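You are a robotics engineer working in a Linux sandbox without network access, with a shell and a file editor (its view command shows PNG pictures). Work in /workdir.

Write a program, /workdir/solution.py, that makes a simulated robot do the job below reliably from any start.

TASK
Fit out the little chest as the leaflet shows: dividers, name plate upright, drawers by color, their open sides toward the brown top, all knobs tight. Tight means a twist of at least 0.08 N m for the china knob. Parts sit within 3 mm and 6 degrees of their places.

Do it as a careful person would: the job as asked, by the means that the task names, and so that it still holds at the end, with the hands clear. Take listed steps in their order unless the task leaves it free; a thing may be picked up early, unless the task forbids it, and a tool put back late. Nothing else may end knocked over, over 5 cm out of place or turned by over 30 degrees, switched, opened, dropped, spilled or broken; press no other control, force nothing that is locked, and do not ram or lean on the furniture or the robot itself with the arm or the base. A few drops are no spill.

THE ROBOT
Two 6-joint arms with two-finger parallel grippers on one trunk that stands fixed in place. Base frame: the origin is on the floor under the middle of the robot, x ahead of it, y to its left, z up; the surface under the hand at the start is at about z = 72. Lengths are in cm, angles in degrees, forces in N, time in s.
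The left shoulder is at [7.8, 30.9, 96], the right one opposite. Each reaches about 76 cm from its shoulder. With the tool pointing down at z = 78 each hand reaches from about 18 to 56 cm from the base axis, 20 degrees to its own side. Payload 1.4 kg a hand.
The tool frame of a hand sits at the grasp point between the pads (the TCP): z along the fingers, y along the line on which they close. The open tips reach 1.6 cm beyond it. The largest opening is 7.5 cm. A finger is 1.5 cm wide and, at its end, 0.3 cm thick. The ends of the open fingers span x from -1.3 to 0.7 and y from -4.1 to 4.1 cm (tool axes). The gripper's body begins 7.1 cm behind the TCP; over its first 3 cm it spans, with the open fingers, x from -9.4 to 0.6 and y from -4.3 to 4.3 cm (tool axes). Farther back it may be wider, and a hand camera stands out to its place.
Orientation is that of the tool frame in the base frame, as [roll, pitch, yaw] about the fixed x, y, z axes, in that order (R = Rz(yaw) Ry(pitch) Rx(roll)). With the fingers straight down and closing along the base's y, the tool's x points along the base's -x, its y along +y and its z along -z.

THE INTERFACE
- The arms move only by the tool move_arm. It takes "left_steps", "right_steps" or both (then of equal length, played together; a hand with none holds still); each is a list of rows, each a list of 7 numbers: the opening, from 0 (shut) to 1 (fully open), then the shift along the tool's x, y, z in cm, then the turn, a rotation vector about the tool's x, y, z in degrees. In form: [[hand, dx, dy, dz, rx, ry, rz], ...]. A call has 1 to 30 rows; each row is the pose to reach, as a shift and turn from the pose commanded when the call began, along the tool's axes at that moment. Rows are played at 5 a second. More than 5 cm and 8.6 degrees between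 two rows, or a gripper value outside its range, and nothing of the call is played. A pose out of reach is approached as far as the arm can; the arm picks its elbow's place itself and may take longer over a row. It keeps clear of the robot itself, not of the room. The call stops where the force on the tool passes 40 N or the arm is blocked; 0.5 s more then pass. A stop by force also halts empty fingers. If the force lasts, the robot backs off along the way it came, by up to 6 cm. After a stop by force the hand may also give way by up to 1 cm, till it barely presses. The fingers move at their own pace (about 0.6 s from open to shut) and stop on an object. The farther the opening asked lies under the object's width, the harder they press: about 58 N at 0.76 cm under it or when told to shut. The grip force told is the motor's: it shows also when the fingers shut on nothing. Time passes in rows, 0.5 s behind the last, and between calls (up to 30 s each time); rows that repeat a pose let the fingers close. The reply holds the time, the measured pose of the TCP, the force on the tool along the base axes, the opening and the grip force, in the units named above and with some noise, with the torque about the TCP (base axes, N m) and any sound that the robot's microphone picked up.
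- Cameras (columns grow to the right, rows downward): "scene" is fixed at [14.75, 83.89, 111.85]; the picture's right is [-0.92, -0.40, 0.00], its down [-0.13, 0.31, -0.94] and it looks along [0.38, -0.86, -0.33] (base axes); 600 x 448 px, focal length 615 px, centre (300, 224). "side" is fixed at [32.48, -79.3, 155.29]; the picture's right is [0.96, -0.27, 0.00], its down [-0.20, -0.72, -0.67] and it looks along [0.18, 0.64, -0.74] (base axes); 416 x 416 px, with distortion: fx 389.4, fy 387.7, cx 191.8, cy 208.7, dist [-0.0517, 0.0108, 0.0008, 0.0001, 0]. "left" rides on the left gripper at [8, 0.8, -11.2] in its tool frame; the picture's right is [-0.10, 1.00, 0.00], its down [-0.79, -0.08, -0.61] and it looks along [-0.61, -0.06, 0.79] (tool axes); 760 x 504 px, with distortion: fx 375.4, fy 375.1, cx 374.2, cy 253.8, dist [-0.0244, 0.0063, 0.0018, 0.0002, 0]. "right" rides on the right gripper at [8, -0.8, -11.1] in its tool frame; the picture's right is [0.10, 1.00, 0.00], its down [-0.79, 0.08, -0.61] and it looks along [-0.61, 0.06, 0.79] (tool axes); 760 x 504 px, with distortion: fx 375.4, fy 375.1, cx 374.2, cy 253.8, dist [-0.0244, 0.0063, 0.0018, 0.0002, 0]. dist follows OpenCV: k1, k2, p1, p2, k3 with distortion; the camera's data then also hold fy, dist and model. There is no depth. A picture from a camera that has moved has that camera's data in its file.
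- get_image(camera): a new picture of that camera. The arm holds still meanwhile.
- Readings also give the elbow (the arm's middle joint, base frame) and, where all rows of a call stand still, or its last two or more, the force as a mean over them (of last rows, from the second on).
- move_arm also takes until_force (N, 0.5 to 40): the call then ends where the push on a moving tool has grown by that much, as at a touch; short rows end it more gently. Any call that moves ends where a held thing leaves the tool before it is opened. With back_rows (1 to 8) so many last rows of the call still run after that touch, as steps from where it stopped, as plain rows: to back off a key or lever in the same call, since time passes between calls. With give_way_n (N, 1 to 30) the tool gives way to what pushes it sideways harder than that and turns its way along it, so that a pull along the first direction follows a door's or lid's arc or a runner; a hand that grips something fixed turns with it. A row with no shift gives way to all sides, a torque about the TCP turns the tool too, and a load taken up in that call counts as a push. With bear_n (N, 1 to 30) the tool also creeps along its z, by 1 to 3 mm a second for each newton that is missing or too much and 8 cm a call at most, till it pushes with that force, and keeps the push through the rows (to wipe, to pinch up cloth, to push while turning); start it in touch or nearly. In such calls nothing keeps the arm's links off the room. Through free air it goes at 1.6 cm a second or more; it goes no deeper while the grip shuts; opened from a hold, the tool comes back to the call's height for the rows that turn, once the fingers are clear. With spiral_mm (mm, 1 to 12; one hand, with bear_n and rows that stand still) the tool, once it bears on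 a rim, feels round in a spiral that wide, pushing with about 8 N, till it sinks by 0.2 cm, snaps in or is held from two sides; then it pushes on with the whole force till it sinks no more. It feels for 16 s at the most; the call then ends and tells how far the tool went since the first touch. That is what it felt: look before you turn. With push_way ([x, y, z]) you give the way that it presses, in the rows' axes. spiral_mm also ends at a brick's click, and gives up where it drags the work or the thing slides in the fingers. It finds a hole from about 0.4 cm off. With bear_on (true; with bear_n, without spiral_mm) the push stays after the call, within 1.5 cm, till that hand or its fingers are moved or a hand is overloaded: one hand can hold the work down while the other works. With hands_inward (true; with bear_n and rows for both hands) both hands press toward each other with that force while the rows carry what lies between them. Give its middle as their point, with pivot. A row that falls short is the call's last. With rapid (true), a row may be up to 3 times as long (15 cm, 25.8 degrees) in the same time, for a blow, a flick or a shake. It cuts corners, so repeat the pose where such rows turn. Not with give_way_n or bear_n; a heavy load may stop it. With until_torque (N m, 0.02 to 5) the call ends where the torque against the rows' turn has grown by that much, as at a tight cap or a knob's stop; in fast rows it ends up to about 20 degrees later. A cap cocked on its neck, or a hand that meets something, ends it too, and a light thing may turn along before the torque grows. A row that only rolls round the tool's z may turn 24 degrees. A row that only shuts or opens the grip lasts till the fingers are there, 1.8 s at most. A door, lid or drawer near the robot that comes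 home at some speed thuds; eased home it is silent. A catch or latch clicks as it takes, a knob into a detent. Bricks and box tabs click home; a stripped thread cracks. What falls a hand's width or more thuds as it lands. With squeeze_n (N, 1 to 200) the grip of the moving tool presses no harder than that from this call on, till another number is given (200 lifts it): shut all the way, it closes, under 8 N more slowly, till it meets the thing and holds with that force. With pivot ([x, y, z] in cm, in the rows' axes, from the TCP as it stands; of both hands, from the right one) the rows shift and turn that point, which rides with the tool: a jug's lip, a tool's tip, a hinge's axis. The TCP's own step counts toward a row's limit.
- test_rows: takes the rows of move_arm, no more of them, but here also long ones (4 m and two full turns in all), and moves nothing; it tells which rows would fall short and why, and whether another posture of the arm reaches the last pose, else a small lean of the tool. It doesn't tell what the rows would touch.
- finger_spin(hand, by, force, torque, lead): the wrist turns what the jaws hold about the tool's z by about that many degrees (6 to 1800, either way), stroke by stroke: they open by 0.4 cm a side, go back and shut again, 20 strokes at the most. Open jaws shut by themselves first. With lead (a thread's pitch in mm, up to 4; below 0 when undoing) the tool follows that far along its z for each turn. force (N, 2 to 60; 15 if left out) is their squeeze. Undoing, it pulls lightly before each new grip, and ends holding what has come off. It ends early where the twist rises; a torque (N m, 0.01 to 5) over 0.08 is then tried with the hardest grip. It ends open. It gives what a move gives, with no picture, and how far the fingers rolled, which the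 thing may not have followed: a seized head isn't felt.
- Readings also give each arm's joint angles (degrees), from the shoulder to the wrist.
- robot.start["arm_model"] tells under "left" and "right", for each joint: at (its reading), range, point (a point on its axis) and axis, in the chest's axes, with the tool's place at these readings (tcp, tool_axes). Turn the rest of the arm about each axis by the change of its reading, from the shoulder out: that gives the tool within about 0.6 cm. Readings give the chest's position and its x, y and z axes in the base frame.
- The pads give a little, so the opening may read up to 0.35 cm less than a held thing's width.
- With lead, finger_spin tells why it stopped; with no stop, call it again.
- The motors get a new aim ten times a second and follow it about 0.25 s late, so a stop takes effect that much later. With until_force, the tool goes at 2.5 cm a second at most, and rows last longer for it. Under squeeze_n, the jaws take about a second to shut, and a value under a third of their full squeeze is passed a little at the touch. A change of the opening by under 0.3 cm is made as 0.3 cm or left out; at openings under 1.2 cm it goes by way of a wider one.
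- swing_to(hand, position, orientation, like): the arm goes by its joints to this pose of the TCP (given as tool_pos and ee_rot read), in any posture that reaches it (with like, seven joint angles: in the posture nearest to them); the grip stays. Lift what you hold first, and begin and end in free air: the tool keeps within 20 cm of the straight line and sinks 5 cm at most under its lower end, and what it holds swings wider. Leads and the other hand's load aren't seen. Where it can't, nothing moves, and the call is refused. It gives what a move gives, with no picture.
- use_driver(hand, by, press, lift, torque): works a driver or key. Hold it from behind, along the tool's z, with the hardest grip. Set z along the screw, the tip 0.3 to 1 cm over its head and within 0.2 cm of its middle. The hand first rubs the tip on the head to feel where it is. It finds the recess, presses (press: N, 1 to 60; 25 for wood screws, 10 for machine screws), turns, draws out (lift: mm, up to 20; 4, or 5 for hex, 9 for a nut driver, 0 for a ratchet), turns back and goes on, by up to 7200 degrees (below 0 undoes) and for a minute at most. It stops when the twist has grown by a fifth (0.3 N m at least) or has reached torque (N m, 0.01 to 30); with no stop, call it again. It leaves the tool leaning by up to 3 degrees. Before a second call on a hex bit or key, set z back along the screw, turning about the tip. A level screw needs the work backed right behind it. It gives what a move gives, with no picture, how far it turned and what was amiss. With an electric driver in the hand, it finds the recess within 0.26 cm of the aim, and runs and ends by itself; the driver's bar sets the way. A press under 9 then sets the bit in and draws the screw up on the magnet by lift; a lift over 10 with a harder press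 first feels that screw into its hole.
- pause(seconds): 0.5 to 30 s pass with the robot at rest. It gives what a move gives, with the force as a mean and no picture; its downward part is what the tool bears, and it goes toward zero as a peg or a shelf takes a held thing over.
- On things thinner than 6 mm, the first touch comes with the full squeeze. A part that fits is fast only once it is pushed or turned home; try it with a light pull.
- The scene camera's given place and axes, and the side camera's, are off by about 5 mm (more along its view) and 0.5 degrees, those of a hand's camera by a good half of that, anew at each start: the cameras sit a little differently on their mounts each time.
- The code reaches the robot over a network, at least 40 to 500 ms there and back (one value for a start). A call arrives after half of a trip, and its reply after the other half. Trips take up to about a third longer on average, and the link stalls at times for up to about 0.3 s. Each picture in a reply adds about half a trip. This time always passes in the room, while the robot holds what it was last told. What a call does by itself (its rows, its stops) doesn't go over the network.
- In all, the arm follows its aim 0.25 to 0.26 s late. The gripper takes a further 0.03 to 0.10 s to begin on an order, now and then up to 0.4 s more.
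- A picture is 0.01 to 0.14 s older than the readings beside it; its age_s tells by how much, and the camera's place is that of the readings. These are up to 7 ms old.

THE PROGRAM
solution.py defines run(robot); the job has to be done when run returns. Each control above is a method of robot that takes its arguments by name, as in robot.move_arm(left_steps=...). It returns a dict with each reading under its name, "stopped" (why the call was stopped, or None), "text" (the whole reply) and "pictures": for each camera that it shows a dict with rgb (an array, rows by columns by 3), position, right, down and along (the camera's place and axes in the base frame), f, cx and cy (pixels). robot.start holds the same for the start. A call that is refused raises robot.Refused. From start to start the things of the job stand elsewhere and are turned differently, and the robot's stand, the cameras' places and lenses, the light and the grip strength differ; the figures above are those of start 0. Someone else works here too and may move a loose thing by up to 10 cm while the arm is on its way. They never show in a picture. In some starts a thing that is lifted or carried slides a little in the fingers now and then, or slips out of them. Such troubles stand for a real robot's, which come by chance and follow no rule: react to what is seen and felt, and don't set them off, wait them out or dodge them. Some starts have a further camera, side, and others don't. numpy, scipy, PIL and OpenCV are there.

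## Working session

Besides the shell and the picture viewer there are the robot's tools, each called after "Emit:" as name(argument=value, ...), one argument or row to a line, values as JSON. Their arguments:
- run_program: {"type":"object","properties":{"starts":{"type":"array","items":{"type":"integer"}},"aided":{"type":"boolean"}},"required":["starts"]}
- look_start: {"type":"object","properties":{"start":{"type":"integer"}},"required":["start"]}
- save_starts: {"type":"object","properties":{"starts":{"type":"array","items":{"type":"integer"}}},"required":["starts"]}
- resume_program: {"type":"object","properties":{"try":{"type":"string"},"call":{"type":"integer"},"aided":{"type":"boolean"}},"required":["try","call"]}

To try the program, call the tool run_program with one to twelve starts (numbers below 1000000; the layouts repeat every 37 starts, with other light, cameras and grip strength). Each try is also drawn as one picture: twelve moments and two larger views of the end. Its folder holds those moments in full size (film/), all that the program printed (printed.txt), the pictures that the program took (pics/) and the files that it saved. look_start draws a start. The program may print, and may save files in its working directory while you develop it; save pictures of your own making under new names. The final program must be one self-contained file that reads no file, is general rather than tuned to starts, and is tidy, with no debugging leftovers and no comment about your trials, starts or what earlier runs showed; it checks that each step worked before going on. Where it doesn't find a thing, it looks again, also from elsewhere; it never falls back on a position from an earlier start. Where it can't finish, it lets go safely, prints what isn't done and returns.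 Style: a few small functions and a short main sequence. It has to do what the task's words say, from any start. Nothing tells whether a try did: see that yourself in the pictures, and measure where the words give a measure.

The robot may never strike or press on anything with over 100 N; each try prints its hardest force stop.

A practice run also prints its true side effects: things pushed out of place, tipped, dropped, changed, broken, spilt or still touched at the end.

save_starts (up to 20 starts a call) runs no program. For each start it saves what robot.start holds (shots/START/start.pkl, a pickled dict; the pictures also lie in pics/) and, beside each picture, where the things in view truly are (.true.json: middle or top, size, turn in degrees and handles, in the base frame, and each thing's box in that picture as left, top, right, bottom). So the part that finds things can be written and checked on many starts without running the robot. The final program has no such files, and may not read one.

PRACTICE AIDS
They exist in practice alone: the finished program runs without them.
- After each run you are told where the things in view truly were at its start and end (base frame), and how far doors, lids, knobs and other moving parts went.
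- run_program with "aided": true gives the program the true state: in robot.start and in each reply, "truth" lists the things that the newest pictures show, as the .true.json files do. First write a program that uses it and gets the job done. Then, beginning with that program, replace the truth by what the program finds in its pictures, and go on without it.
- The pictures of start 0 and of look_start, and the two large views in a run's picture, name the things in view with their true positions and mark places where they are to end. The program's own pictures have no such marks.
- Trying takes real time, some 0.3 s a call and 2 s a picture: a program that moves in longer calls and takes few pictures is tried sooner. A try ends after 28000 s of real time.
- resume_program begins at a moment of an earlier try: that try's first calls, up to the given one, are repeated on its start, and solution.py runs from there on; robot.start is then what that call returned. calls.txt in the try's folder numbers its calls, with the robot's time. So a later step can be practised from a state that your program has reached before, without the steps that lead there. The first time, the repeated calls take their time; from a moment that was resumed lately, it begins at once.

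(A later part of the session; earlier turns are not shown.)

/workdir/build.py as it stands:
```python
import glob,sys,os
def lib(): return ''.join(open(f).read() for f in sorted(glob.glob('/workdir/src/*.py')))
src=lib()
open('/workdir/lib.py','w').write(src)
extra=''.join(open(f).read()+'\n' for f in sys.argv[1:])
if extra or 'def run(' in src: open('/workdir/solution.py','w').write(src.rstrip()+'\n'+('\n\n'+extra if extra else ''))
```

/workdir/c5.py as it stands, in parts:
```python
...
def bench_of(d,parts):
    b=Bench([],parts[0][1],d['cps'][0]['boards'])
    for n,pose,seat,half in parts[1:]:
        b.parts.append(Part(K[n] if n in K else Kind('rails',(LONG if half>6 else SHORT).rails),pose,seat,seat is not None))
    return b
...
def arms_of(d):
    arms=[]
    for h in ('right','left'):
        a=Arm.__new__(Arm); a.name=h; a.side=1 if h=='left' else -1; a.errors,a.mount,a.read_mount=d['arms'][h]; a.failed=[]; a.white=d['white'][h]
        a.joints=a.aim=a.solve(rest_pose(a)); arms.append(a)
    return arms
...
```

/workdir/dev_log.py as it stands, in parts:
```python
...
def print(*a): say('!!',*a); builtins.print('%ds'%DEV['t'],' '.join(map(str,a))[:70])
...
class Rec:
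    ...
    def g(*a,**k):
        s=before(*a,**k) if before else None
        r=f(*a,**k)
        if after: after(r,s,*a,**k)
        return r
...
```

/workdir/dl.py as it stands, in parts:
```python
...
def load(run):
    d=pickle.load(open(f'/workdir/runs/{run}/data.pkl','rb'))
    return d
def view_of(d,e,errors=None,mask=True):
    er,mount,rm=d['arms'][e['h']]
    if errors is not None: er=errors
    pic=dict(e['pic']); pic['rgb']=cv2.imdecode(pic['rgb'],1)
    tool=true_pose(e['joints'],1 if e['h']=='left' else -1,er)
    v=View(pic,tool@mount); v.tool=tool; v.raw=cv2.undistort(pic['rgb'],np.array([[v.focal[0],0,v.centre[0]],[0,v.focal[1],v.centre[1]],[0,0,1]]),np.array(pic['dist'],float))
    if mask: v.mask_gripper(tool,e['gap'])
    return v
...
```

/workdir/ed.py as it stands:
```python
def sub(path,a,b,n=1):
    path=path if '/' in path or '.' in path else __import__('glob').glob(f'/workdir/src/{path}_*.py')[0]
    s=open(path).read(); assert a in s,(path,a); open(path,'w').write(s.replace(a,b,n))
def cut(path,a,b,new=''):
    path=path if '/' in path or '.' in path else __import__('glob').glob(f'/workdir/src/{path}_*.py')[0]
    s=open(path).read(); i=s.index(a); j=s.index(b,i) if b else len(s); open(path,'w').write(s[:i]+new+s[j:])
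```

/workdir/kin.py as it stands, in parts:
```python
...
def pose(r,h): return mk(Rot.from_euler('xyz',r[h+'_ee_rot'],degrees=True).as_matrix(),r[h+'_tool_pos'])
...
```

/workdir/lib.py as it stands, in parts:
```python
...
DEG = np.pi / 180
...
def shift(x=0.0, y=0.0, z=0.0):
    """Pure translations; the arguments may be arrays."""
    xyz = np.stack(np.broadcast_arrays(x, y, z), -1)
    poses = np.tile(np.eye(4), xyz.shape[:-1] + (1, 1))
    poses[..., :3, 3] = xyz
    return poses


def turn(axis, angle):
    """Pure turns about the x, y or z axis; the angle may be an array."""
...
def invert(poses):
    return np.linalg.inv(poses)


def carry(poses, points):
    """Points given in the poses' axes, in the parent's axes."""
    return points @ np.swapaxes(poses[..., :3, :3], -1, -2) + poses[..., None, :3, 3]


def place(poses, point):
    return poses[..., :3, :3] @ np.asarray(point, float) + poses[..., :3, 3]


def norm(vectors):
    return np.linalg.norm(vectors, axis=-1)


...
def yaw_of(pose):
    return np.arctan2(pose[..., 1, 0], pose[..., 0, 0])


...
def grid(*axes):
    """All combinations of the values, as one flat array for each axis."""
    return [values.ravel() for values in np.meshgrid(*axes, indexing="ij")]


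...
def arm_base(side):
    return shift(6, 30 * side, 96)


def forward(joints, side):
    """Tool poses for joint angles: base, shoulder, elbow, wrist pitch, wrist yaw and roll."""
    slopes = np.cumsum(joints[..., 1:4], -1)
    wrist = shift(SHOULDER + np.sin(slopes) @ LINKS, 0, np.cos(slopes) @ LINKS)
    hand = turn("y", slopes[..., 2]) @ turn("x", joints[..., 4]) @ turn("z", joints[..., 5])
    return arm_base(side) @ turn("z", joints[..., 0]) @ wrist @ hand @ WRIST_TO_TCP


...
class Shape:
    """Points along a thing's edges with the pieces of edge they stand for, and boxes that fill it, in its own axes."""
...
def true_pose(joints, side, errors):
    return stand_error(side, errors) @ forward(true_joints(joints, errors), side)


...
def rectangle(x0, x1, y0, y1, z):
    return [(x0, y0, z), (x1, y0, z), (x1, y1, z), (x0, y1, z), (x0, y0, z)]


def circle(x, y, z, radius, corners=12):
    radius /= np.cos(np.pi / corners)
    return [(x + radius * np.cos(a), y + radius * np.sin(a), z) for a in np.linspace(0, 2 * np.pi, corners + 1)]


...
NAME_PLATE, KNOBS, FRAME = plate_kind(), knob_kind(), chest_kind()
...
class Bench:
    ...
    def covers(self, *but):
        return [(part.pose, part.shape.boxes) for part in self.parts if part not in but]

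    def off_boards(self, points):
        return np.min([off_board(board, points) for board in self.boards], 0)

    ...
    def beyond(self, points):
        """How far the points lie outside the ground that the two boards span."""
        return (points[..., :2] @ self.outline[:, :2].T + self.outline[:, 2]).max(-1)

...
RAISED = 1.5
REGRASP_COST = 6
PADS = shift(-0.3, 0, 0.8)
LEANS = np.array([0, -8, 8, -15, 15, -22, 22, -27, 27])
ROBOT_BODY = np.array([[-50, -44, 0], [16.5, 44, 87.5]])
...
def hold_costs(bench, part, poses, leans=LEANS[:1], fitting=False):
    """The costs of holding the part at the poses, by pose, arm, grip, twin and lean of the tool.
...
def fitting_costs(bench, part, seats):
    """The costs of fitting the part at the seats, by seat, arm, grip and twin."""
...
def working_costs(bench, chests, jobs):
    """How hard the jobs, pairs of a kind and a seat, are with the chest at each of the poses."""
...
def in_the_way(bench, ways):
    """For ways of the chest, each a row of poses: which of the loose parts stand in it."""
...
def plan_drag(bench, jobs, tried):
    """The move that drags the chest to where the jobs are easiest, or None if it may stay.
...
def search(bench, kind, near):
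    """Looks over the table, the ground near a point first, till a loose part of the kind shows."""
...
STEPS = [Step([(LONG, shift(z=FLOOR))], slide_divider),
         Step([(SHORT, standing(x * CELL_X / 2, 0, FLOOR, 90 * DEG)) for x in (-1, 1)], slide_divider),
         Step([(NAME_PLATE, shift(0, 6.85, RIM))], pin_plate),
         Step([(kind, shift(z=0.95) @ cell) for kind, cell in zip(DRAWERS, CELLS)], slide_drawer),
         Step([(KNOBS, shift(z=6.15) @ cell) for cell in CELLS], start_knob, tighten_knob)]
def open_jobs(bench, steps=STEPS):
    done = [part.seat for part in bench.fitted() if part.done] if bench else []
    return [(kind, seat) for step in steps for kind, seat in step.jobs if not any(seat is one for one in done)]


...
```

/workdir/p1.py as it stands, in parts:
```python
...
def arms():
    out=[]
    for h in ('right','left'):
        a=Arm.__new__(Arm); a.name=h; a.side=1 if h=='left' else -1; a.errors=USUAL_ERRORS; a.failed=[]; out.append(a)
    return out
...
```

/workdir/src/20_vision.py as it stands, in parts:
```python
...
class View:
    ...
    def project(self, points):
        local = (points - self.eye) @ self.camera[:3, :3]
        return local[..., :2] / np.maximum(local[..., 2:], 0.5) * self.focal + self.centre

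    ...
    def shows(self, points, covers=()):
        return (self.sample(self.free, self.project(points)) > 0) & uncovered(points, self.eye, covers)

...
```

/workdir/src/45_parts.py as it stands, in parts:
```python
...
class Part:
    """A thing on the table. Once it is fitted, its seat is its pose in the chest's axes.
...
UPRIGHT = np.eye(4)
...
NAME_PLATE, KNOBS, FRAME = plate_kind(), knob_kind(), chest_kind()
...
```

View /workdir/v/m.png

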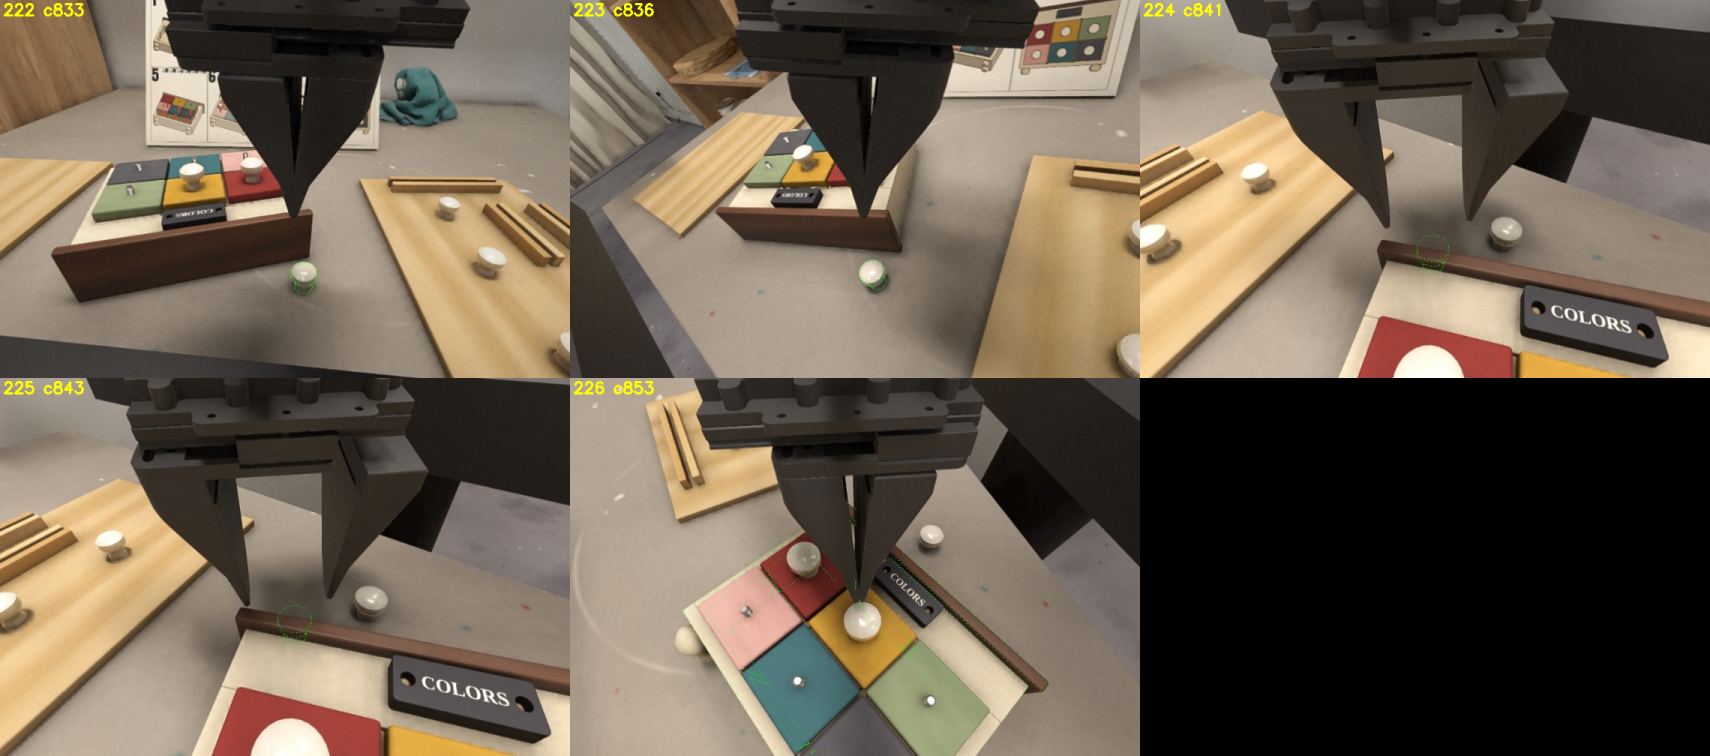

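```bash
cd /workdir && cat > t30.py <<'E'
from c5 import *
np.set_printoptions(precision=2,suppress=True,linewidth=200)
d=load('044_start189'); A={a.name:a for a in arms_of(d)}
for i in (224,225):
    e=d['log'][i]; a=A[e['h']]
    print(i,e['joints']/DEG,e['aim']/DEG)
    t=true_pose(e['joints'],a.side,a.errors); print(t, forward(e['aim'],a.side)[:3,3],forward(e['joints'],a.side)[:3,3])
    print('cam',place(t,a.mount[:3,3]))
    b=bench_of(d,e['parts']); print(b.chest.pose[:3,3],yaw_of(b.chest.pose)/DEG)
    print(carry(invert(b.chest.pose),carry(t,np.array([[0,2,1.6],[0,-2,1.6],[0,0,0]]))))
print(a.errors[:6]/DEG)
E
python t30.py; sed -n 313,420p runs/044_start189/log.txt | grep -e LOCATE -e plan -e cq | head -12| cut -c1-160
```

```text
224 [-48.28  28.66  94.53  54.82   9.35  91.03] [-48.66  29.38  94.62  54.92   9.8   90.97]
[[ 0.75  0.65 -0.13 31.63]
 [ 0.64 -0.76 -0.13  4.19]
 [-0.18  0.02 -0.98 80.84]
 [ 0.    0.    0.    1.  ]] [31.17  3.66 80.36] [31.65  3.69 80.85]
cam [39.63 10.3  90.59]
[38.39 15.34 72.01] 110.69866318620312
[[-10.01   9.82   7.39]
 [ -6.24  11.18   7.31]
 [ -7.99  10.23   8.92]]
225 [-49.12  30.27  95.23  52.25   8.74  89.98] [-49.61  33.18  96.6   48.99   9.81  90.01]
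[[ 0.75  0.65 -0.12 31.46]
 [ 0.64 -0.76 -0.12  3.87]
 [-0.17  0.02 -0.98 79.64]
 [ 0.    0.    0.    1.  ]] [30.7   3.28 77.42] [31.47  3.37 79.66]
cam [39.35  9.96 89.5 ]
[38.39 15.34 72.01] 110.69866318620312
[[-10.24  10.07   6.2 ]
 [ -6.48  11.44   6.11]
 [ -8.23  10.5    7.73]]
[ 0.27  0.5  -0.94  1.17  1.62  0.46]
861/1806s LOCATE knob [ 41.1 -14.1  74.3] l0 y0 
861/1806s  plan right w2.3 slant11 lean0 roll26 room40 -> stand [40.  -0.5] l0
887/1855s LOCATE knob [40.1 -0.5 73.4] l0 y40 
887/1855s  plan left w2.3 slant11 lean0 roll-81 room27 -> SEAT [43.  10.7] l0
903/1883s    #238 off [-0.1  -0.42  3.38 -0.78 -1.25 -0.52] cq0.78 [ 0.1  0.  -0.1] q[0.74] [ 0.   0.  -0.3 -0.1 -1.6  0. ] 
905/1888s    #239 off [ 0.04  0.01  2.35 -0.02  0.79 -0.01] cq0.76 [-0.   0.  -0.1] q[0.71] [-0.  -0.  -0.2  0.2 -1.  -0. ] 
908/1899s    #240 off [ 0.11  0.01  0.71 -0.2  -0.38 -0.15] cq0.78 [ 0.  -0.   0.1]  
910/1903s    #241 off [ 0.1  -0.02  2.46  0.09 -0.04  0.18] cq0.74 [ 0.   0.1 -0.1]  
918/1927s     regrip #242 cq0.84 [ 0.1 -0.1  0.2] [ 0.16  0.08 -0.12] gap 2.17 
924/1945s     regrip #243 cq0.79 [ 0.  0. -0.] [ 0.1   0.1  -0.13] gap 2.2 
930/1964s     regrip #244 cq0.79 [ 0.  0. -0.] [ 0.2   0.07 -0.17] gap 2.2 
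936/1983s     regrip #245 cq0.82 [-0. -0. -0.] [ 0.18  0.21 -0.2 ] gap 2.17 
```

```bash
cd /workdir && grep -n -A6 "def penalty" src/*.py; grep -n "DRAG" runs/044_start191/log.txt | cut -c1-200; cat src/45_parts.py; cat > t31.py <<'E'
from c5 import *
import glob
np.set_printoptions(precision=1,suppress=True,linewidth=200)
for r in sorted(glob.glob('runs/04[234]_*')):
    d=load(r[5:]); arms=arms_of(d)
    cps=[c for c in d['cps'] if c['tag']=='knob']
    if not cps: continue
    out=[]
    for cp in (cps[0],cps[-1]):
        b=bench_of(d,cp['parts']); b.arms=arms
        seats=b.chest.pose@np.array([s for k,s in STEPS[-1].jobs])
        away=np.stack([norm(seats[:, :2, 3] - arm_base(arm.side)[:2, 3]) for arm in b.arms], 1).min(1)
        out+=[b.chest.pose[:2,3],away.max().round(1),fitting_costs(b,Part(KNOBS,UPRIGHT),seats).min((1,2,3))]
    print(r[5:],*out)
E
python t31.py
```

```text
src/10_geometry.py:89:def penalty(room, least, enough):
src/10_geometry.py-90-    """A cost that is 0 with enough room, 4 with the least that will do, and infinite below that."""
src/10_geometry.py-91-    return np.where(room < least, np.inf, 4 * (np.maximum(enough - room, 0) / (enough - least)) ** 2)
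src/10_geometry.py-92-
src/10_geometry.py-93-
src/10_geometry.py-94-# ---------------------------------------------------------------- the arm's build
src/10_geometry.py-95-
3:70/112s DRAG [54.39  4.75] 84 right w1.2 slant15 lean0 roll37 room16 -> stand [46.4  4.8] l0 yaw 83
7:86/168s DRAG [46.91  4.5 ] 83 None
26:128/265s DRAG [47.19  4.15] 83 None
64:209/429s DRAG [46.94  4.41] 84 None
78:239/488s DRAG [46.95  4.5 ] 84 None
198:567/1036s DRAG [46.91  4.36] 84 None
221:620/1141s DRAG [47.11  4.4 ] 84 None
512:1371/2920s DRAG [46.98  4.73] 84 None
517:1388/2946s DRAG [46.77  4.85] 84 None
# ---------------------------------------------------------------- the kinds of parts

@dataclass(eq=False)
class Grip:
    """The tool's pose in a part's axes, the width that it holds, and what it costs to carry and to fit a part so."""
    pose: np.ndarray
    width: float
    cost: float
    fitting_cost: float


@dataclass(eq=False)
class Kind:
    """What like parts share. Rests are the ways in which one may be found, stands those in which it may be set down,
    and twins the turns that change nothing for its use. The spot is where its paint shows."""
    name: str
    shape: Shape
    paint: tuple = ()
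    spot: tuple = ()
    rests: list = ()
    stands: list = ()
    twins: list = (np.eye(4),)
    grips: list = ()
    count: int = 1
    rails: Shape = None

    @property
    def resting(self):
        """The shape as it shows on the table."""
        return hidden_by(self.rails, self.shape) if self.rails else self.shape


@dataclass(eq=False)
class Part:
    """A thing on the table. Once it is fitted, its seat is its pose in the chest's axes.
    It is done when it has been found home or tight there. `tries` counts how often it has been chosen."""
    kind: Kind
    pose: np.ndarray
    seat: np.ndarray = None
    done: bool = False
    tries: int = 0

    @property
    def shape(self):
        return self.kind.resting if self.seat is None else self.kind.shape

    @property
    def middle(self):
        return place(self.pose, self.kind.shape.middle)


def tipped(axis, degrees, lift):
    return shift(z=lift) @ turn(axis, degrees * DEG)


def turned(poses, step, end=180):
    """The poses, each turned about the upright in steps of so many degrees."""
    return [turn("z", yaw * DEG) @ pose for pose in poses for yaw in range(0, end, step)]


def grips_at(point, width, yaws, slants, fitting=None):
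    """Grips that have the middle of the pads at the point or, at some cost, just short of it. A slanted grip tilts
    about the line on which the fingers close. `fitting` has the costs of the slants with which a part can be fitted."""
    return [Grip(pointing_down(*point, yaw * DEG, slant * DEG) @ shift(0.3, 0, -0.8 - short), width,
                 min(abs(slant) / 30, 1) + 5 * short, np.inf if short else (fitting or {}).get(slant, np.inf))
            for yaw in yaws for slant in slants for short in (0, 0.35)]


def divider_kind(name, shape, count):
    fitting = {0: 0, 11: 0.7, 22: 2, -20: 3}
    grips = grips_at((shape.bounds[0, 0] + 2.6, 0, 3.2), 0.5, [0], fitting, fitting)
    return Kind(name, shape, (-0.38, 0.18, 0.41), (0, 0, 3), turned([UPRIGHT], 5), turned([UPRIGHT], 20),
                turned([UPRIGHT], 180, 360), grips, count, rail_shape(shape))


def drawer_kind(color, paint):
    lying = [tipped("x", 87, 2.2), tipped("x", -87, 2.2), tipped("y", 87, 2.55), tipped("y", -87, 2.55)]
    rests = turned([UPRIGHT], 10) + turned([tipped("x", 16, 0), tipped("y", 16, 0)], 15, 360) + turned(lying[::2], 12, 360)
    slants, fitting = (0, 11, 22, -20, 45, -43, 70, -70, 90, -90, 110, -110), {0: 0, 11: 0.3, 22: 2}
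    grips = grips_at((0, 0, 4.9), 4.9, (0, 180), slants, fitting) + grips_at((0, 0, 4.9), 5.7, (90, 270), slants, fitting)
    grips += grips_at((0, 0, 1.5), 5.15, (90, 270), (80, -80, 115, -115, 140, -140))
    grips += grips_at((0, 0, 0.3), 4.4, (0, 180), (90, -90, 135, -135))
    stands = turned([UPRIGHT], 30, 360) + turned(lying, 60, 360)
    return Kind(color + " drawer", DRAWER, paint, (0, 0, 5), rests, stands, grips=grips)


def plate_kind():
    rests = turned([UPRIGHT], 10) + turned([tipped("x", 18, 0), tipped("y", 14, 0)], 15, 360)
    slants = (0, 11, 25, -15)
    grips = grips_at((0, 0, 1), 2.0, (0, 180), slants) + grips_at((0, 0, 1), 5.4, (90, 270), slants, {0: 0, 11: 0.5})
    for height, slant in ((1, 45), (0.5, 90), (0, 135)):
        grips += grips_at((0, 0, height), 5.4, (90, 270), (slant, -slant))
    stands = turned([UPRIGHT], 30, 360) + turned([tipped("x", 90, 1), tipped("x", -90, 1)], 60, 360)
    return Kind("name plate", PLATE, (-0.72, -0.02, -0.09), (0, 0, 1), rests, stands, grips=grips)


def knob_kind():
    """With a slant of 11 degrees the wrist stays above the knob as the hand turns it."""
    rests = [UPRIGHT, tipped("x", 180, 2.4)] + turned([tipped("y", 74, 0.7)], 20, 360)
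    stands = rests[:2] + turned([tipped("y", 74, 0.75), tipped("y", 100, 1.5)], 40, 360)
    grips = (grips_at((0, 0, 1.75), 2.3, [0], (11, -15, 30, -33, 42, 58, -58, 74, -74, 90, -90), {11: 0})
             + grips_at((0, 0, 1.25), 2.3, [0], (140, -138, 148, -150, 164, -162, 180)))
    return Kind("knob", KNOB, (0.33, -0.03, -0.03), (0, 0, 1.8), rests, stands, turned([UPRIGHT], 20, 360), grips, 6)


def chest_kind():
    walls = [((x, y, RIM - 1), (90, 270)) for x in (-9.2, 9.2) for y in (-2.5, 2.5)]
    walls += [((x, -5.45, RIM - 1), (0, 180)) for x in (-5.9, 0, 5.9)]
    grips = [grip for point, yaws in walls for grip in grips_at(point, 1.2, yaws, (0, 15), {0: 0, 15: 0})]
    grips += grips_at((0, 8.72, 6.25), 0.85, (0, 180), [0], {0: 20})
    return Kind("chest", CHEST, grips=grips)


UPRIGHT = np.eye(4)
DRAWER_PAINTS = {"red": (-0.72, 0.78, 0.41), "yellow": (-0.36, 0.2, 0.87), "green": (-0.26, -0.12, 0.1),
                 "pink": (0.0, 0.2, 0.07), "teal": (-0.6, -0.47, -0.36), "grey": (-0.62, -0.02, -0.12)}
DRAWERS = [drawer_kind(color, paint) for color, paint in DRAWER_PAINTS.items()]
LONG = divider_kind("long divider", LONG_DIVIDER, 1)
SHORT = divider_kind("short divider", SHORT_DIVIDER, 2)
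NAME_PLATE, KNOBS, FRAME = plate_kind(), knob_kind(), chest_kind()
KINDS = [*DRAWERS, LONG, SHORT, NAME_PLATE, KNOBS]


042_start148 [ 42.5 -10.3] 47.6 [0. 0. 0. 0. 0. 0.] [ 42.4 -10.1] 47.5 [0. 0. 0. 0. 0. 0.]
042_start150 [37.1  3.1] 47.3 [0. 0. 0. 0. 0. 0.] [37.1  3.2] 47.2 [0. 0. 0. 0. 0. 0.]
042_start153 [38.9  3.9] 48.4 [0.  0.  0.  0.  0.  0.2] [38.7  4. ] 48.2 [0.  0.  0.  0.  0.  0.1]
042_start154 [46.7  4. ] 50.7 [0.  0.  0.  3.3 3.1 0.3] [46.7  4.3] 50.9 [0.  0.  0.  3.6 2.6 0.2]
042_start155 [36.8  6. ] 45.4 [0. 0. 0. 0. 0. 0.] [36.8  6.2] 45.2 [0. 0. 0. 0. 0. 0.]
042_start158 [40.3  0.8] 47.1 [0. 0. 0. 0. 0. 0.] [40.2  0.8] 47.1 [0. 0. 0. 0. 0. 0.]
042_start160 [35.2  8.5] 40.0 [0. 0. 0. 0. 0. 0.] [35.2  8.5] 40.0 [0. 0. 0. 0. 0. 0.]
042_start161 [37.4 -0.2] 48.0 [0.  0.  0.  0.1 0.  0. ] [37.  -0.1] 47.9 [0. 0. 0. 0. 0. 0.]
042_start162 [35.6  9.2] 42.5 [0. 0. 0. 0. 0. 0.] [35.6  9.4] 42.5 [0. 0. 0. 0. 0. 0.]
043_start167 [36.2 10.8] 41.2 [0. 0. 0. 0. 0. 0.] [36.2 11.1] 41.0 [0. 0. 0. 0. 0. 0.]
043_start168 [42.3  3.7] 48.6 [0.  0.  0.3 0.  0.  0. ] [42.1  3.7] 48.4 [0.  0.  0.2 0.  0.  0. ]
043_start170 [36.6 11.3] 42.1 [0. 0. 0. 0. 0. 0.] [36.6 11.5] 41.9 [0. 0. 0. 0. 0. 0.]
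043_start176 [34.5  1.8] 41.7 [0. 0. 0. 0. 0. 0.] [34.4  1.7] 41.7 [0. 0. 0. 0. 0. 0.]
043_start178 [39.9  3. ] 48.8 [0.  0.  0.  0.  0.  0.5] [39.8  3.1] 48.8 [0.  0.  0.  0.  0.  0.4]
043_start181 [36.2  7.3] 44.2 [0. 0. 0. 0. 0. 0.] [35.9  7.5] 43.9 [0. 0. 0. 0. 0. 0.]
043_start183 [41.2 11.9] 46.0 [0. 0. 0. 0. 0. 0.] [41.3 11.9] 46.1 [0. 0. 0. 0. 0. 0.]
043_start186 [34.2  9. ] 40.8 [0. 0. 0. 0. 0. 0.] [34.  9.] 40.7 [0. 0. 0. 0. 0. 0.]
043_start188 [41.2 10.8] 46.4 [0. 0. 0. 0. 0. 0.] [41.3 11. ] 46.4 [0. 0. 0. 0. 0. 0.]
044_start189 [38.4 15.4] 41.5 [0. 0. 0. 0. 0. 0.] [38.6 15.6] 41.7 [0. 0. 0. 0. 0. 0.]
044_start190 [38.9  3.9] 48.4 [0.  0.  0.  0.  0.  0.2] [38.8  4. ] 48.3 [0.  0.  0.  0.  0.  0.2]
044_start191 [47.1  4.4] 51.5 [0.  0.  0.  inf 3.1 0.3] [46.8  4.8] 51.5 [0.  0.  0.  6.  2.  0.1]
044_start192 [37.7  5.4] 46.3 [0. 0. 0. 0. 0. 0.] [37.3  5.4] 46.1 [0. 0. 0. 0. 0. 0.]
044_start195 [40.4  1.1] 47.0 [0. 0. 0. 0. 0. 0.] [40.3  1.3] 46.9 [0. 0. 0. 0. 0. 0.]
044_start196 [33.6  6.4] 42.5 [0.  0.  0.  1.3 0.  0. ] [33.3  6.4] 42.3 [0.  0.  0.  1.8 0.  0. ]
044_start197 [36.6  8.8] 42.3 [0. 0. 0. 0. 0. 0.] [36.7  9. ] 42.2 [0. 0. 0. 0. 0. 0.]
044_start198 [36.5 -0. ] 47.4 [0. 0. 0. 0. 0. 0.] [36.3  0.1] 47.4 [0. 0. 0. 0. 0. 0.]
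044_start208 [42.2  8.8] 48.3 [0.  0.  0.  0.  0.  0.2] [42.3  9. ] 48.4 [0.  0.  0.  0.  0.  0.2]
044_start220 [42.3  6. ] 49.2 [0.  0.  0.  0.8 0.  0. ] [42.3  6.4] 49.1 [0.  0.  0.  0.7 0.  0. ]
```

```bash
cd /workdir && cat > t32.py <<'E'
from c5 import *
np.set_printoptions(precision=1,suppress=True,linewidth=200)
def dbg(bench,jobs):
    chest = bench.chest
    print('stay',working_costs(bench, chest.pose[None], jobs)[0],chest.pose[:2,3])
    x, y, yaw = grid(np.arange(-18, 7, 2), np.arange(-14, 15, 2), np.arange(-75, 76, 15) * DEG)
    parts = np.linspace(0, 1, 7)
    ways = shift(np.outer(x, parts), np.outer(y, parts)) @ chest.pose @ turn("z", np.outer(yaw, parts))
    rim = carry(ways, Shape([rectangle(-10.4, 10.4, -7.2, 9.15, 1)], step=2).points)
    room = np.minimum(bench.off_boards(rim), np.where(rim[..., 0] < chest.pose[0, 3], 8.7, 3) - bench.beyond(rim))
    free = (room >= np.minimum(room[:, :1] - 0.2, 1.2)).all((1, 2))
    goals, effort = ways[free, -1], np.hypot(x, y)[free] / 4 + abs(yaw[free]) / (15 * DEG)
    work = working_costs(bench, goals, jobs)
    clearing = sum(blocks * (100 if part.kind.rails else 5) for part, blocks in in_the_way(bench, ways[free]).items())
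    h0=hold_costs(bench, chest, chest.pose[None]); print(h0[0,:,:,0,0])
    holding = h0 + hold_costs(bench, chest, goals, fitting=True)
    h=(holding[..., 0, 0] + [grip.cost for grip in FRAME.grips]).min((1,2))
    for i in np.argsort(work+effort+clearing)[:12]: print(goals[i,:2,3],round(yaw_of(goals[i])/DEG),'work %.1f eff %.1f clear %.0f hold %.1f'%(work[i],effort[i],clearing[i],h[i]))
d=load('044_start191'); arms=arms_of(d)
print([b[:2,3] for b in d['cps'][0]['boards']])
b=bench_of(d,d['cps'][0]['parts']); b.arms=arms; dbg(b,open_jobs(None))
cp=[c for c in d['cps'] if c['tag']=='knob'][0]
b=bench_of(d,cp['parts']); b.arms=arms; dbg(b,STEPS[-1].jobs)
E
python t32.py
```

```text
[array([58., 35.]), array([ 56.5, -27.5])]
stay inf [54.4  4.8]
[[inf inf inf inf inf inf inf inf inf inf inf inf inf inf 0.  0.  inf inf inf inf inf inf inf inf inf inf inf inf inf inf inf inf inf inf inf inf inf inf inf inf inf inf inf inf inf inf inf inf inf
  inf inf inf inf inf inf inf inf inf inf inf]
 [inf inf inf inf inf inf inf inf inf inf inf inf inf inf inf inf inf inf inf inf inf inf 1.  0.9 inf inf inf inf inf inf 0.  0.  inf inf inf inf inf inf inf inf inf inf inf inf inf inf inf inf inf
  inf inf inf inf inf inf inf 1.3 1.3 0.  0. ]]
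[46.4  4.8] 84 work 25.3 eff 2.0 clear 0 hold 0.5
[46.4  2.8] 84 work 24.4 eff 2.1 clear 5 hold 0.5
[46.4 -3.2] 99 work 23.4 eff 3.8 clear 15 hold 0.5
[46.4  8.8] 99 work 34.8 eff 3.2 clear 5 hold 0.5
[46.4  8.8] 84 work 71.4 eff 2.2 clear 5 hold 0.5
[46.4 10.8] 84 work 72.7 eff 2.5 clear 5 hold 0.5
[48.4  8.8] 69 work 77.7 eff 2.8 clear 0 hold 0.5
[46.4 12.8] 84 work 73.8 eff 2.8 clear 5 hold 0.5
[46.4 10.8] 99 work 76.3 eff 3.5 clear 5 hold 0.5
[48.4 10.8] 84 work 78.1 eff 2.1 clear 5 hold 0.5
[48.4  8.8] 54 work 123.1 eff 3.8 clear 0 hold 0.5
[48.4 10.8] 69 work 119.8 eff 3.1 clear 5 hold 0.5
stay inf [47.1  4.4]
[[inf inf inf inf inf inf inf inf inf inf inf inf inf inf inf inf inf inf inf inf inf inf inf inf inf inf inf inf inf inf inf inf inf inf inf inf inf inf inf inf inf inf inf inf inf inf inf inf inf
  inf inf inf inf inf inf inf inf inf inf inf]
 [inf inf inf inf inf inf inf inf inf inf inf inf inf inf inf inf inf inf inf inf inf inf inf inf inf inf inf inf inf inf inf inf inf inf inf inf inf inf inf inf inf inf inf inf inf inf inf inf inf
  inf inf inf inf inf inf inf inf inf inf inf]]
[47.1 12.4] 84 work 11.5 eff 2.0 clear 0 hold inf
[47.1 10.4] 84 work 12.7 eff 1.5 clear 0 hold inf
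[47.1  8.4] 84 work 16.1 eff 1.0 clear 0 hold inf
[49.1 12.4] 84 work 15.1 eff 2.1 clear 0 hold inf
[47.1 10.4] 99 work 15.3 eff 2.5 clear 0 hold inf
[49.1 10.4] 69 work 16.5 eff 2.6 clear 0 hold inf
[47.1  0.4] 69 work inf eff 2.0 clear 0 hold inf
[47.1  0.4] 84 work inf eff 1.0 clear 5 hold inf
[47.1  2.4] 84 work inf eff 0.5 clear 5 hold inf
[47.1  0.4] 99 work inf eff 2.0 clear 5 hold inf
[47.1  2.4] 99 work inf eff 1.5 clear 0 hold inf
[47.1  4.4] 84 work inf eff 0.0 clear 0 hold inf
```

```bash
cd /workdir && cat > t33.py <<'E'
from c5 import *
np.set_printoptions(precision=1,suppress=True,linewidth=200)
d=load('044_start191'); arms=arms_of(d)
b=bench_of(d,d['cps'][0]['parts']); b.arms=arms
base=arm_base(-1)[:2,3]; print(base)
aw=np.arange(48,56,.5); 
seats=shift(base[0]+aw*np.cos(.6),base[1]+aw*np.sin(.6),78.15)
print(aw); print(hold_costs(b,Part(KNOBS,UPRIGHT),seats,fitting=True)[:,0].min((1,2,3)))
a=arms[0]
for z in (0,2.6,4):
  print(z,np.array([a.room(s@shift(z=z)@turn('z',np.arange(0,360,20)*DEG)@KNOBS.grips[0].pose).max()/DEG for s in seats]))
E
python t33.py
cat > t34.py <<'E'
import re,glob,pickle,numpy as np
from lib import *
out=[]
for r in sorted(glob.glob('runs/04[234]_*')):
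    d=pickle.load(open(r+'/data.pkl','rb')); L=open(r+'/log.txt').read().split('\n')
    for i,l in enumerate(L):
        if 'sight #' in l and 'sight #' in L[i-1]:
            e=d['log'][int(re.search(r'#(\d+)',l)[1])]; s=1 if e['h']=='left' else -1
            dv=(forward(e['joints'],s)-forward(e['aim'],s))[:3,3]
            out.append((round(float(norm(dv)),2),r[5:],l[:70],L[i+1][:60],dv.round(1)))
out.sort(key=lambda o:-o[0]); print(len(out),np.percentile([o[0] for o in out],[50,90,99]))
for o in out[:14]: print(*o)
E
python t34.py; grep -h -B0 "paint 0.[0-2]" runs/04[34]_*/log.txt | wc -l;  grep -A1 "paint 0.[0-2]" runs/04[34]_*/log.txt | cut -c1-150 | head -70
```

```text
[  6. -30.]
[48.  48.5 49.  49.5 50.  50.5 51.  51.5 52.  52.5 53.  53.5 54.  54.5 55.  55.5]
[0.  0.  0.  0.  0.  0.3 1.  2.4 inf inf inf inf inf inf inf inf]
0 [ 21.5  20.3  19.   17.6  16.1  14.6  12.9  11.    8.9   6.4   3.1  -3.1  -6.  -11.5 -13.7 -15.9]
2.6 [ 20.1  18.8  17.4  15.9  14.4  12.7  10.8   8.7   6.1   2.9  -5.   -6.1 -11.6 -13.8 -16.  -18.2]
4 [ 19.1  17.7  16.3  14.8  13.1  11.3   9.3   6.9   4.   -0.7  -5.7 -10.9 -13.  -15.2 -17.4 -19.7]
625 [0.68   0.93   1.0928]
2.37 044_start189 843/1782s   sight #225 [0. 0. 0.] paint 0.05 844/1786s !! knob: the arm fell short [0.8 0.1 2.2]
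1.27 044_start189 518/1014s   sight #154 [ 0.02  0.03 -0.05] paint 0.95 520/1021s   grasped [ 0.12 -0.15  0.02  0.25  0.22  0.02] ga [ 0.5 -0.2  1.2]
1.14 042_start150 102/233s   sight #39 [-0.01  0.02  0.01] paint 1.00 104/240s   grasped [ 0.1  -0.04  0.21 -0.   -0.02  0.04] gap [0.5 0.1 1. ]
1.14 043_start186 786/1552s   sight #213 [ 0.03  0.08 -0.02] paint 1.00 787/1556s !! knob: the fingers met something [-0.2 -0.5  1. ]
1.12 044_start195 87/171s   sight #35 [ 0.04 -0.12  0.01] paint 1.00 89/177s   grasped [ 0.02  0.03 -0.1  -0.14  0.08 -0.12] gap  [0.3 0.  1.1]
1.11 042_start150 555/1132s   sight #158 [-0.    0.01  0.09] paint 0.95 557/1138s   grasped [ 0.02 -0.09 -0.01  0.17 -0.02 -0.07] ga [ 0.2 -0.4  1. ]
1.1 044_start189 101/210s   sight #39 [ 0.03 -0.02 -0.03] paint 0.34 103/217s   grasped [-0.14 -0.01 -0.21 -0.09 -0.25  0.02] gap [0.5 0.  1. ]
1.07 042_start149 77/170s   sight #33 [ 0.1  -0.04 -0.03] paint 1.00 79/177s   grasped [-0.09  0.09 -0.18 -0.19 -0.38 -0.13] gap  [0.2 0.6 0.9]
1.07 043_start183 1248/2935s   sight #307 [-0.05 -0.03  0.08] paint 0.94 1250/2942s   grasped [ 0.07  0.12  0.05 -0.14 -0.07  0.04] g [ 0.5 -0.   0.9]
1.07 044_start196 255/517s   sight #80 [-0.12 -0.08  0.07] paint 0.97 257/524s   grasped [-0.14  0.13 -0.15 -0.1  -0.29 -0.11] gap [ 0.4 -0.3  1. ]
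1.06 044_start192 292/595s   sight #90 [ 0.14 -0.2   0.04] paint 1.00 294/602s   grasped [ 0.14 -0.09  0.19  0.09  0.02 -0.16] gap [0.  0.4 1. ]
1.06 044_start198 357/680s   sight #108 [ 0.   -0.01  0.07] paint 1.00 359/686s   grasped [ 0.05 -0.08  0.01  0.2   0.02  0.04] gap [ 0.3 -0.1  1. ]
1.04 043_start188 1124/2694s   sight #283 [-0.03 -0.05  0.04] paint 0.96 1126/2701s   grasped [ 0.02  0.06 -0.15 -0.15  0.17  0.03] g [0.5 0.1 0.9]
1.04 044_start190 565/1201s   sight #161 [-0.14 -0.11  0.07] paint 0.97 567/1208s   grasped [-0.03  0.1  -0.   -0.02 -0.11  0.04] ga [ 0.3 -0.2  1. ]
2
runs/044_start189/log.txt:841/1780s   sight #224 [0. 0. 0.] paint 0.07
runs/044_start189/log.txt:843/1782s   sight #225 [0. 0. 0.] paint 0.05
runs/044_start189/log.txt-844/1786s !! knob: the arm fell short
```

```bash
cd /workdir && cat dl.py | head -30; cat > t35.py <<'E'
from c5 import *
ims=[]
for r in ('044_start191','042_start154','044_start208','044_start220'):
    d=load(r); b=bench_of(d,d['cps'][-1]['parts'])
    P=np.c_[*grid(np.arange(15,50,.05),np.arange(-15,25,2.),[72.])]; be=b.beyond(P)
    best=None
    for e in d['log'][-60:]:
        v=view_of(d,e); Q=P[abs(be-7.5)<.025]; n=v.shows(Q,b.covers()).sum()
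        if best is None or n>best[0]: best=(n,v,e)
    n,v,e=best; im=cv2.imdecode(e['pic']['rgb'],1)[:,:,::-1].copy()
    for lv,c in ((5.5,(0,255,0)),(7.5,(0,0,255)),(9.5,(255,0,0))):
        for p in v.project(P[abs(be-lv)<.025]): cv2.circle(im,(int(p[0]),int(p[1])),2,c,-1)
    ims.append(im)
cv2.imwrite('v/m.png',np.vstack([np.hstack(ims[:2]),np.hstack(ims[2:])]))
E
grep -n "def " src/20_vision.py; python t35.py
```

```text
from lib import *
import pickle
np.set_printoptions(precision=2,suppress=True,linewidth=200)
def load(run):
    d=pickle.load(open(f'/workdir/runs/{run}/data.pkl','rb'))
    return d
def view_of(d,e,errors=None,mask=True):
    er,mount,rm=d['arms'][e['h']]
    if errors is not None: er=errors
    pic=dict(e['pic']); pic['rgb']=cv2.imdecode(pic['rgb'],1)
    tool=true_pose(e['joints'],1 if e['h']=='left' else -1,er)
    v=View(pic,tool@mount); v.tool=tool; v.raw=cv2.undistort(pic['rgb'],np.array([[v.focal[0],0,v.centre[0]],[0,v.focal[1],v.centre[1]],[0,0,1]]),np.array(pic['dist'],float))
    if mask: v.mask_gripper(tool,e['gap'])
    return v
def crop(v,pt,r=60,s=5,shapes=(),gamma=1):
    c=v.project(np.array(pt,float)).round().astype(int)
    src=getattr(v,'raw',None)
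    if src is None: src=v.rgb.clip(0,255).astype(np.uint8)
    im=cv2.copyMakeBorder(src[:,:,::-1],300,300,300,300,0)
    c=np.clip(c,[-200,-200],[960,700])
    im=im[c[1]+300-r:c[1]+300+r,c[0]+300-r:c[0]+300+r]
    im=cv2.resize(im,None,fx=s,fy=s,interpolation=cv2.INTER_CUBIC)
    if gamma!=1: im=(255*(im/255.)**gamma).astype(np.uint8)
    for k,(sh,pose) in enumerate(shapes):
        P,_=sh.edges(carry(invert(pose),v.eye[None])[0])
        for p in (v.project(carry(pose,P))-c+r+.5)*s-.5: cv2.circle(im,tuple((p*4).round().astype(int)),4,[(0,255,0),(255,0,0),(0,0,255)][k%3],-1,cv2.LINE_AA,2)
    return np.ascontiguousarray(im[::-1,::-1])
STARTS=[37,38,41,43,49,51,57,63,65,66,69,72]
def dataset(s,run='029'):
    d=load(f'{run}_start{s}')
12:def on_finger(points, side, gap):
19:    def __init__(self, lines, boxes=NO_BOXES, step=0.25):
32:    def bounds(self):
36:    def corners(self):
39:    def edges(self, eye):
45:def behind(points, eye, boxes):
56:def uncovered(points, eye, covers):
65:def finger_shape(gap, step=0.15):
73:    def __init__(self, picture, camera, white=0.0):
84:    def rgb(self):
87:    def mask_gripper(self, tool, gap):
97:    def eye(self):
100:    def tones(self, rgb):
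104:    def tones_at(self, points):
107:    def likeness(self, paint):
114:    def project(self, points):
118:    def on_level(self, pixels, height):
124:    def sample(self, image, pixels):
131:    def shows(self, points, covers=()):
134:    def find_edges(self, points, tangents, reach):
154:    def edge_maps(self, shrink):
170:def scan(shape, pose, view, radius, covers=()):
201:    def evidence(self):
205:def match_edges(shape, frame, inner, view, reach, covers):
214:def edge_errors(frame, view, points, normals, targets):
223:def fit_shape(shape, pose, view, spread, reaches=(8, 5, 3, 2), covers=(), anchor=None, axes=None):
244:def best_fit(shape, poses, view, spread, tries=20, **options):
261:def table_color(views):
270:def loose(cm, degrees):
```

View /workdir/v/m.png

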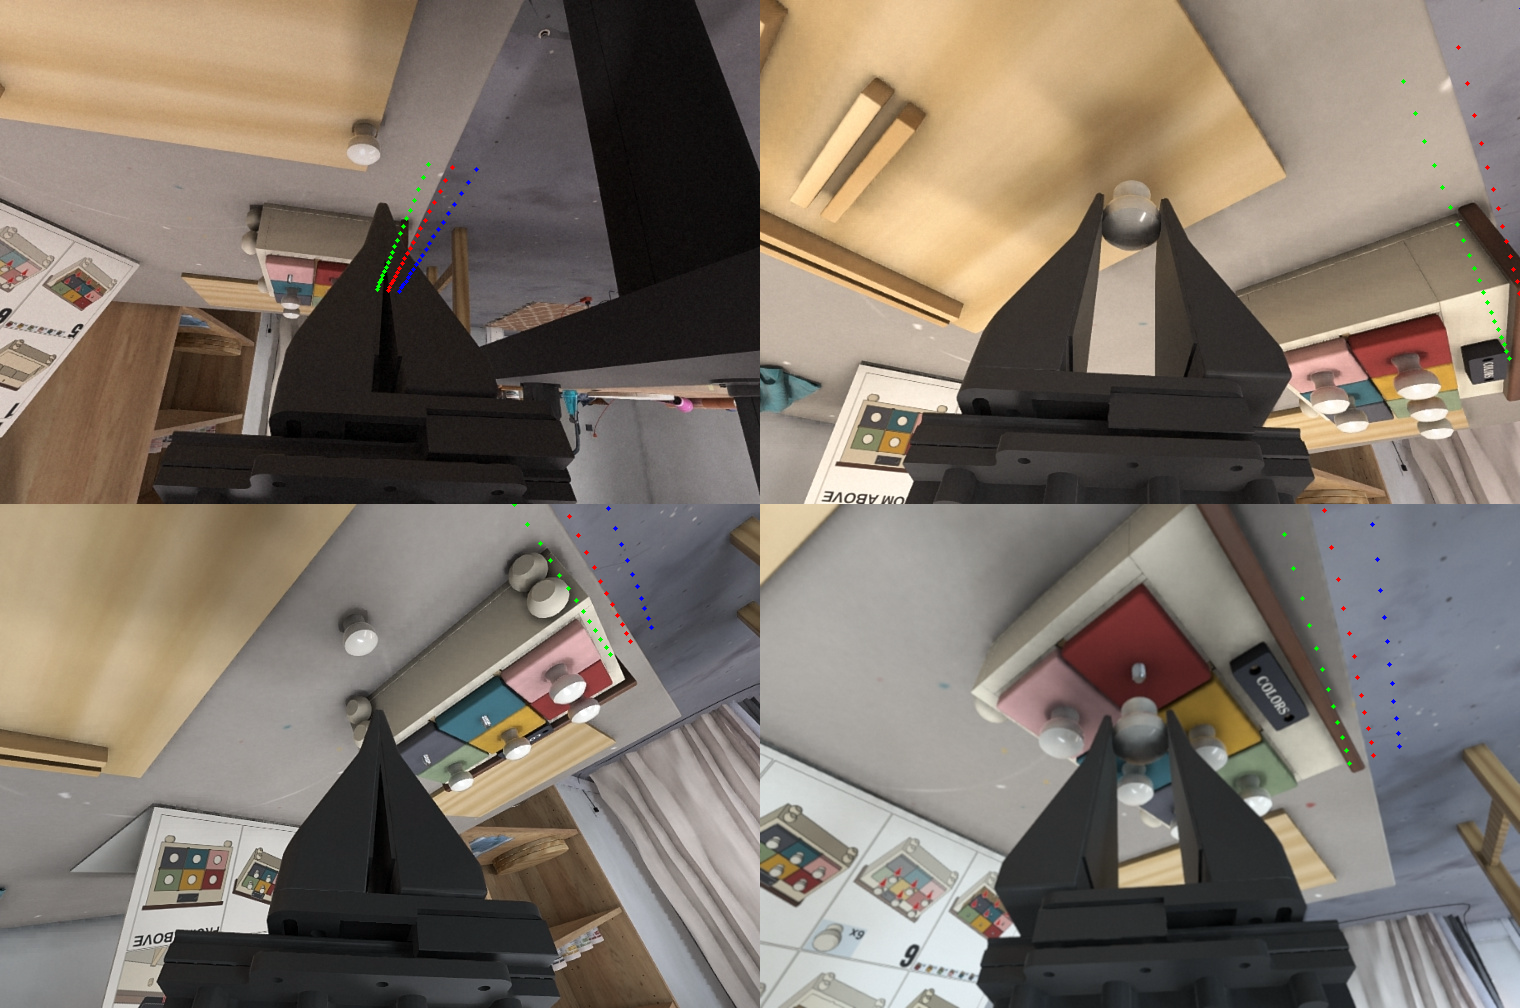

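```bash
cd /workdir && cat > t36.py <<'E'
from c5 import *
import glob,re
np.set_printoptions(precision=1,suppress=True,linewidth=200)
seen=set()
for r in sorted(glob.glob('runs/04[0234]_*')+glob.glob('runs/03[89]_*'))[::-1]:
    L=int(r.split('start')[1])%37
    if L in seen and L not in (6,35,23): continue
    try: d=load(r[5:]); arms=arms_of(d)
    except Exception as e:
        try: d=load(r[5:]); d['white']={'left':0,'right':0}; arms=arms_of(d)
        except Exception: continue
    seen.add(L)
    b=bench_of(d,d['cps'][0]['parts']); b.arms=arms; jobs=open_jobs(None)
    m=plan_drag(b,jobs,[]); g=m.goal if m else b.chest.pose
    rim=carry(g,np.array(rectangle(-10.4, 10.4, -7.2, 9.15, 1)))
    print(L,r[5:],g[:2,3],round(yaw_of(g)/DEG),'work',working_costs(b,np.array([g,shift(.6)@g,shift(1.)@g]),jobs),'beyond %.1f'%b.beyond(rim).max(),flush=True)
E
python t36.py | sort -n > /tmp/a.txt
python - <<'E'
from ed import *
sub('70','''chest.pose[0, 3], 8.7, 3) - bench''','''chest.pose[0, 3], TABLE_EDGE + 3, 3) - bench''')
sub('70','''    goals, effort = ways[free, -1], np.hypot(x, y)[free] / 4 + abs(yaw[free]) / (15 * DEG)
''','''    overhang = np.maximum(bench.beyond(rim[:, -1]).max(-1) - TABLE_EDGE, 0)
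    goals, effort = ways[free, -1], (np.hypot(x, y) / 4 + abs(yaw) / (15 * DEG) + 6 * overhang)[free]
''')
sub('70','REGRASP_COST = 6\n','REGRASP_COST = 6\nTABLE_EDGE = 7.5\n')
E
python build.py dev_log.py; python t36.py | sort -n > /tmp/b.txt; cat /tmp/a.txt; diff /tmp/a.txt /tmp/b.txt
```

```text
Still running in the background as job /tmp/bash_jobs.1000/9c6dbf982230 (pid 2331).
```

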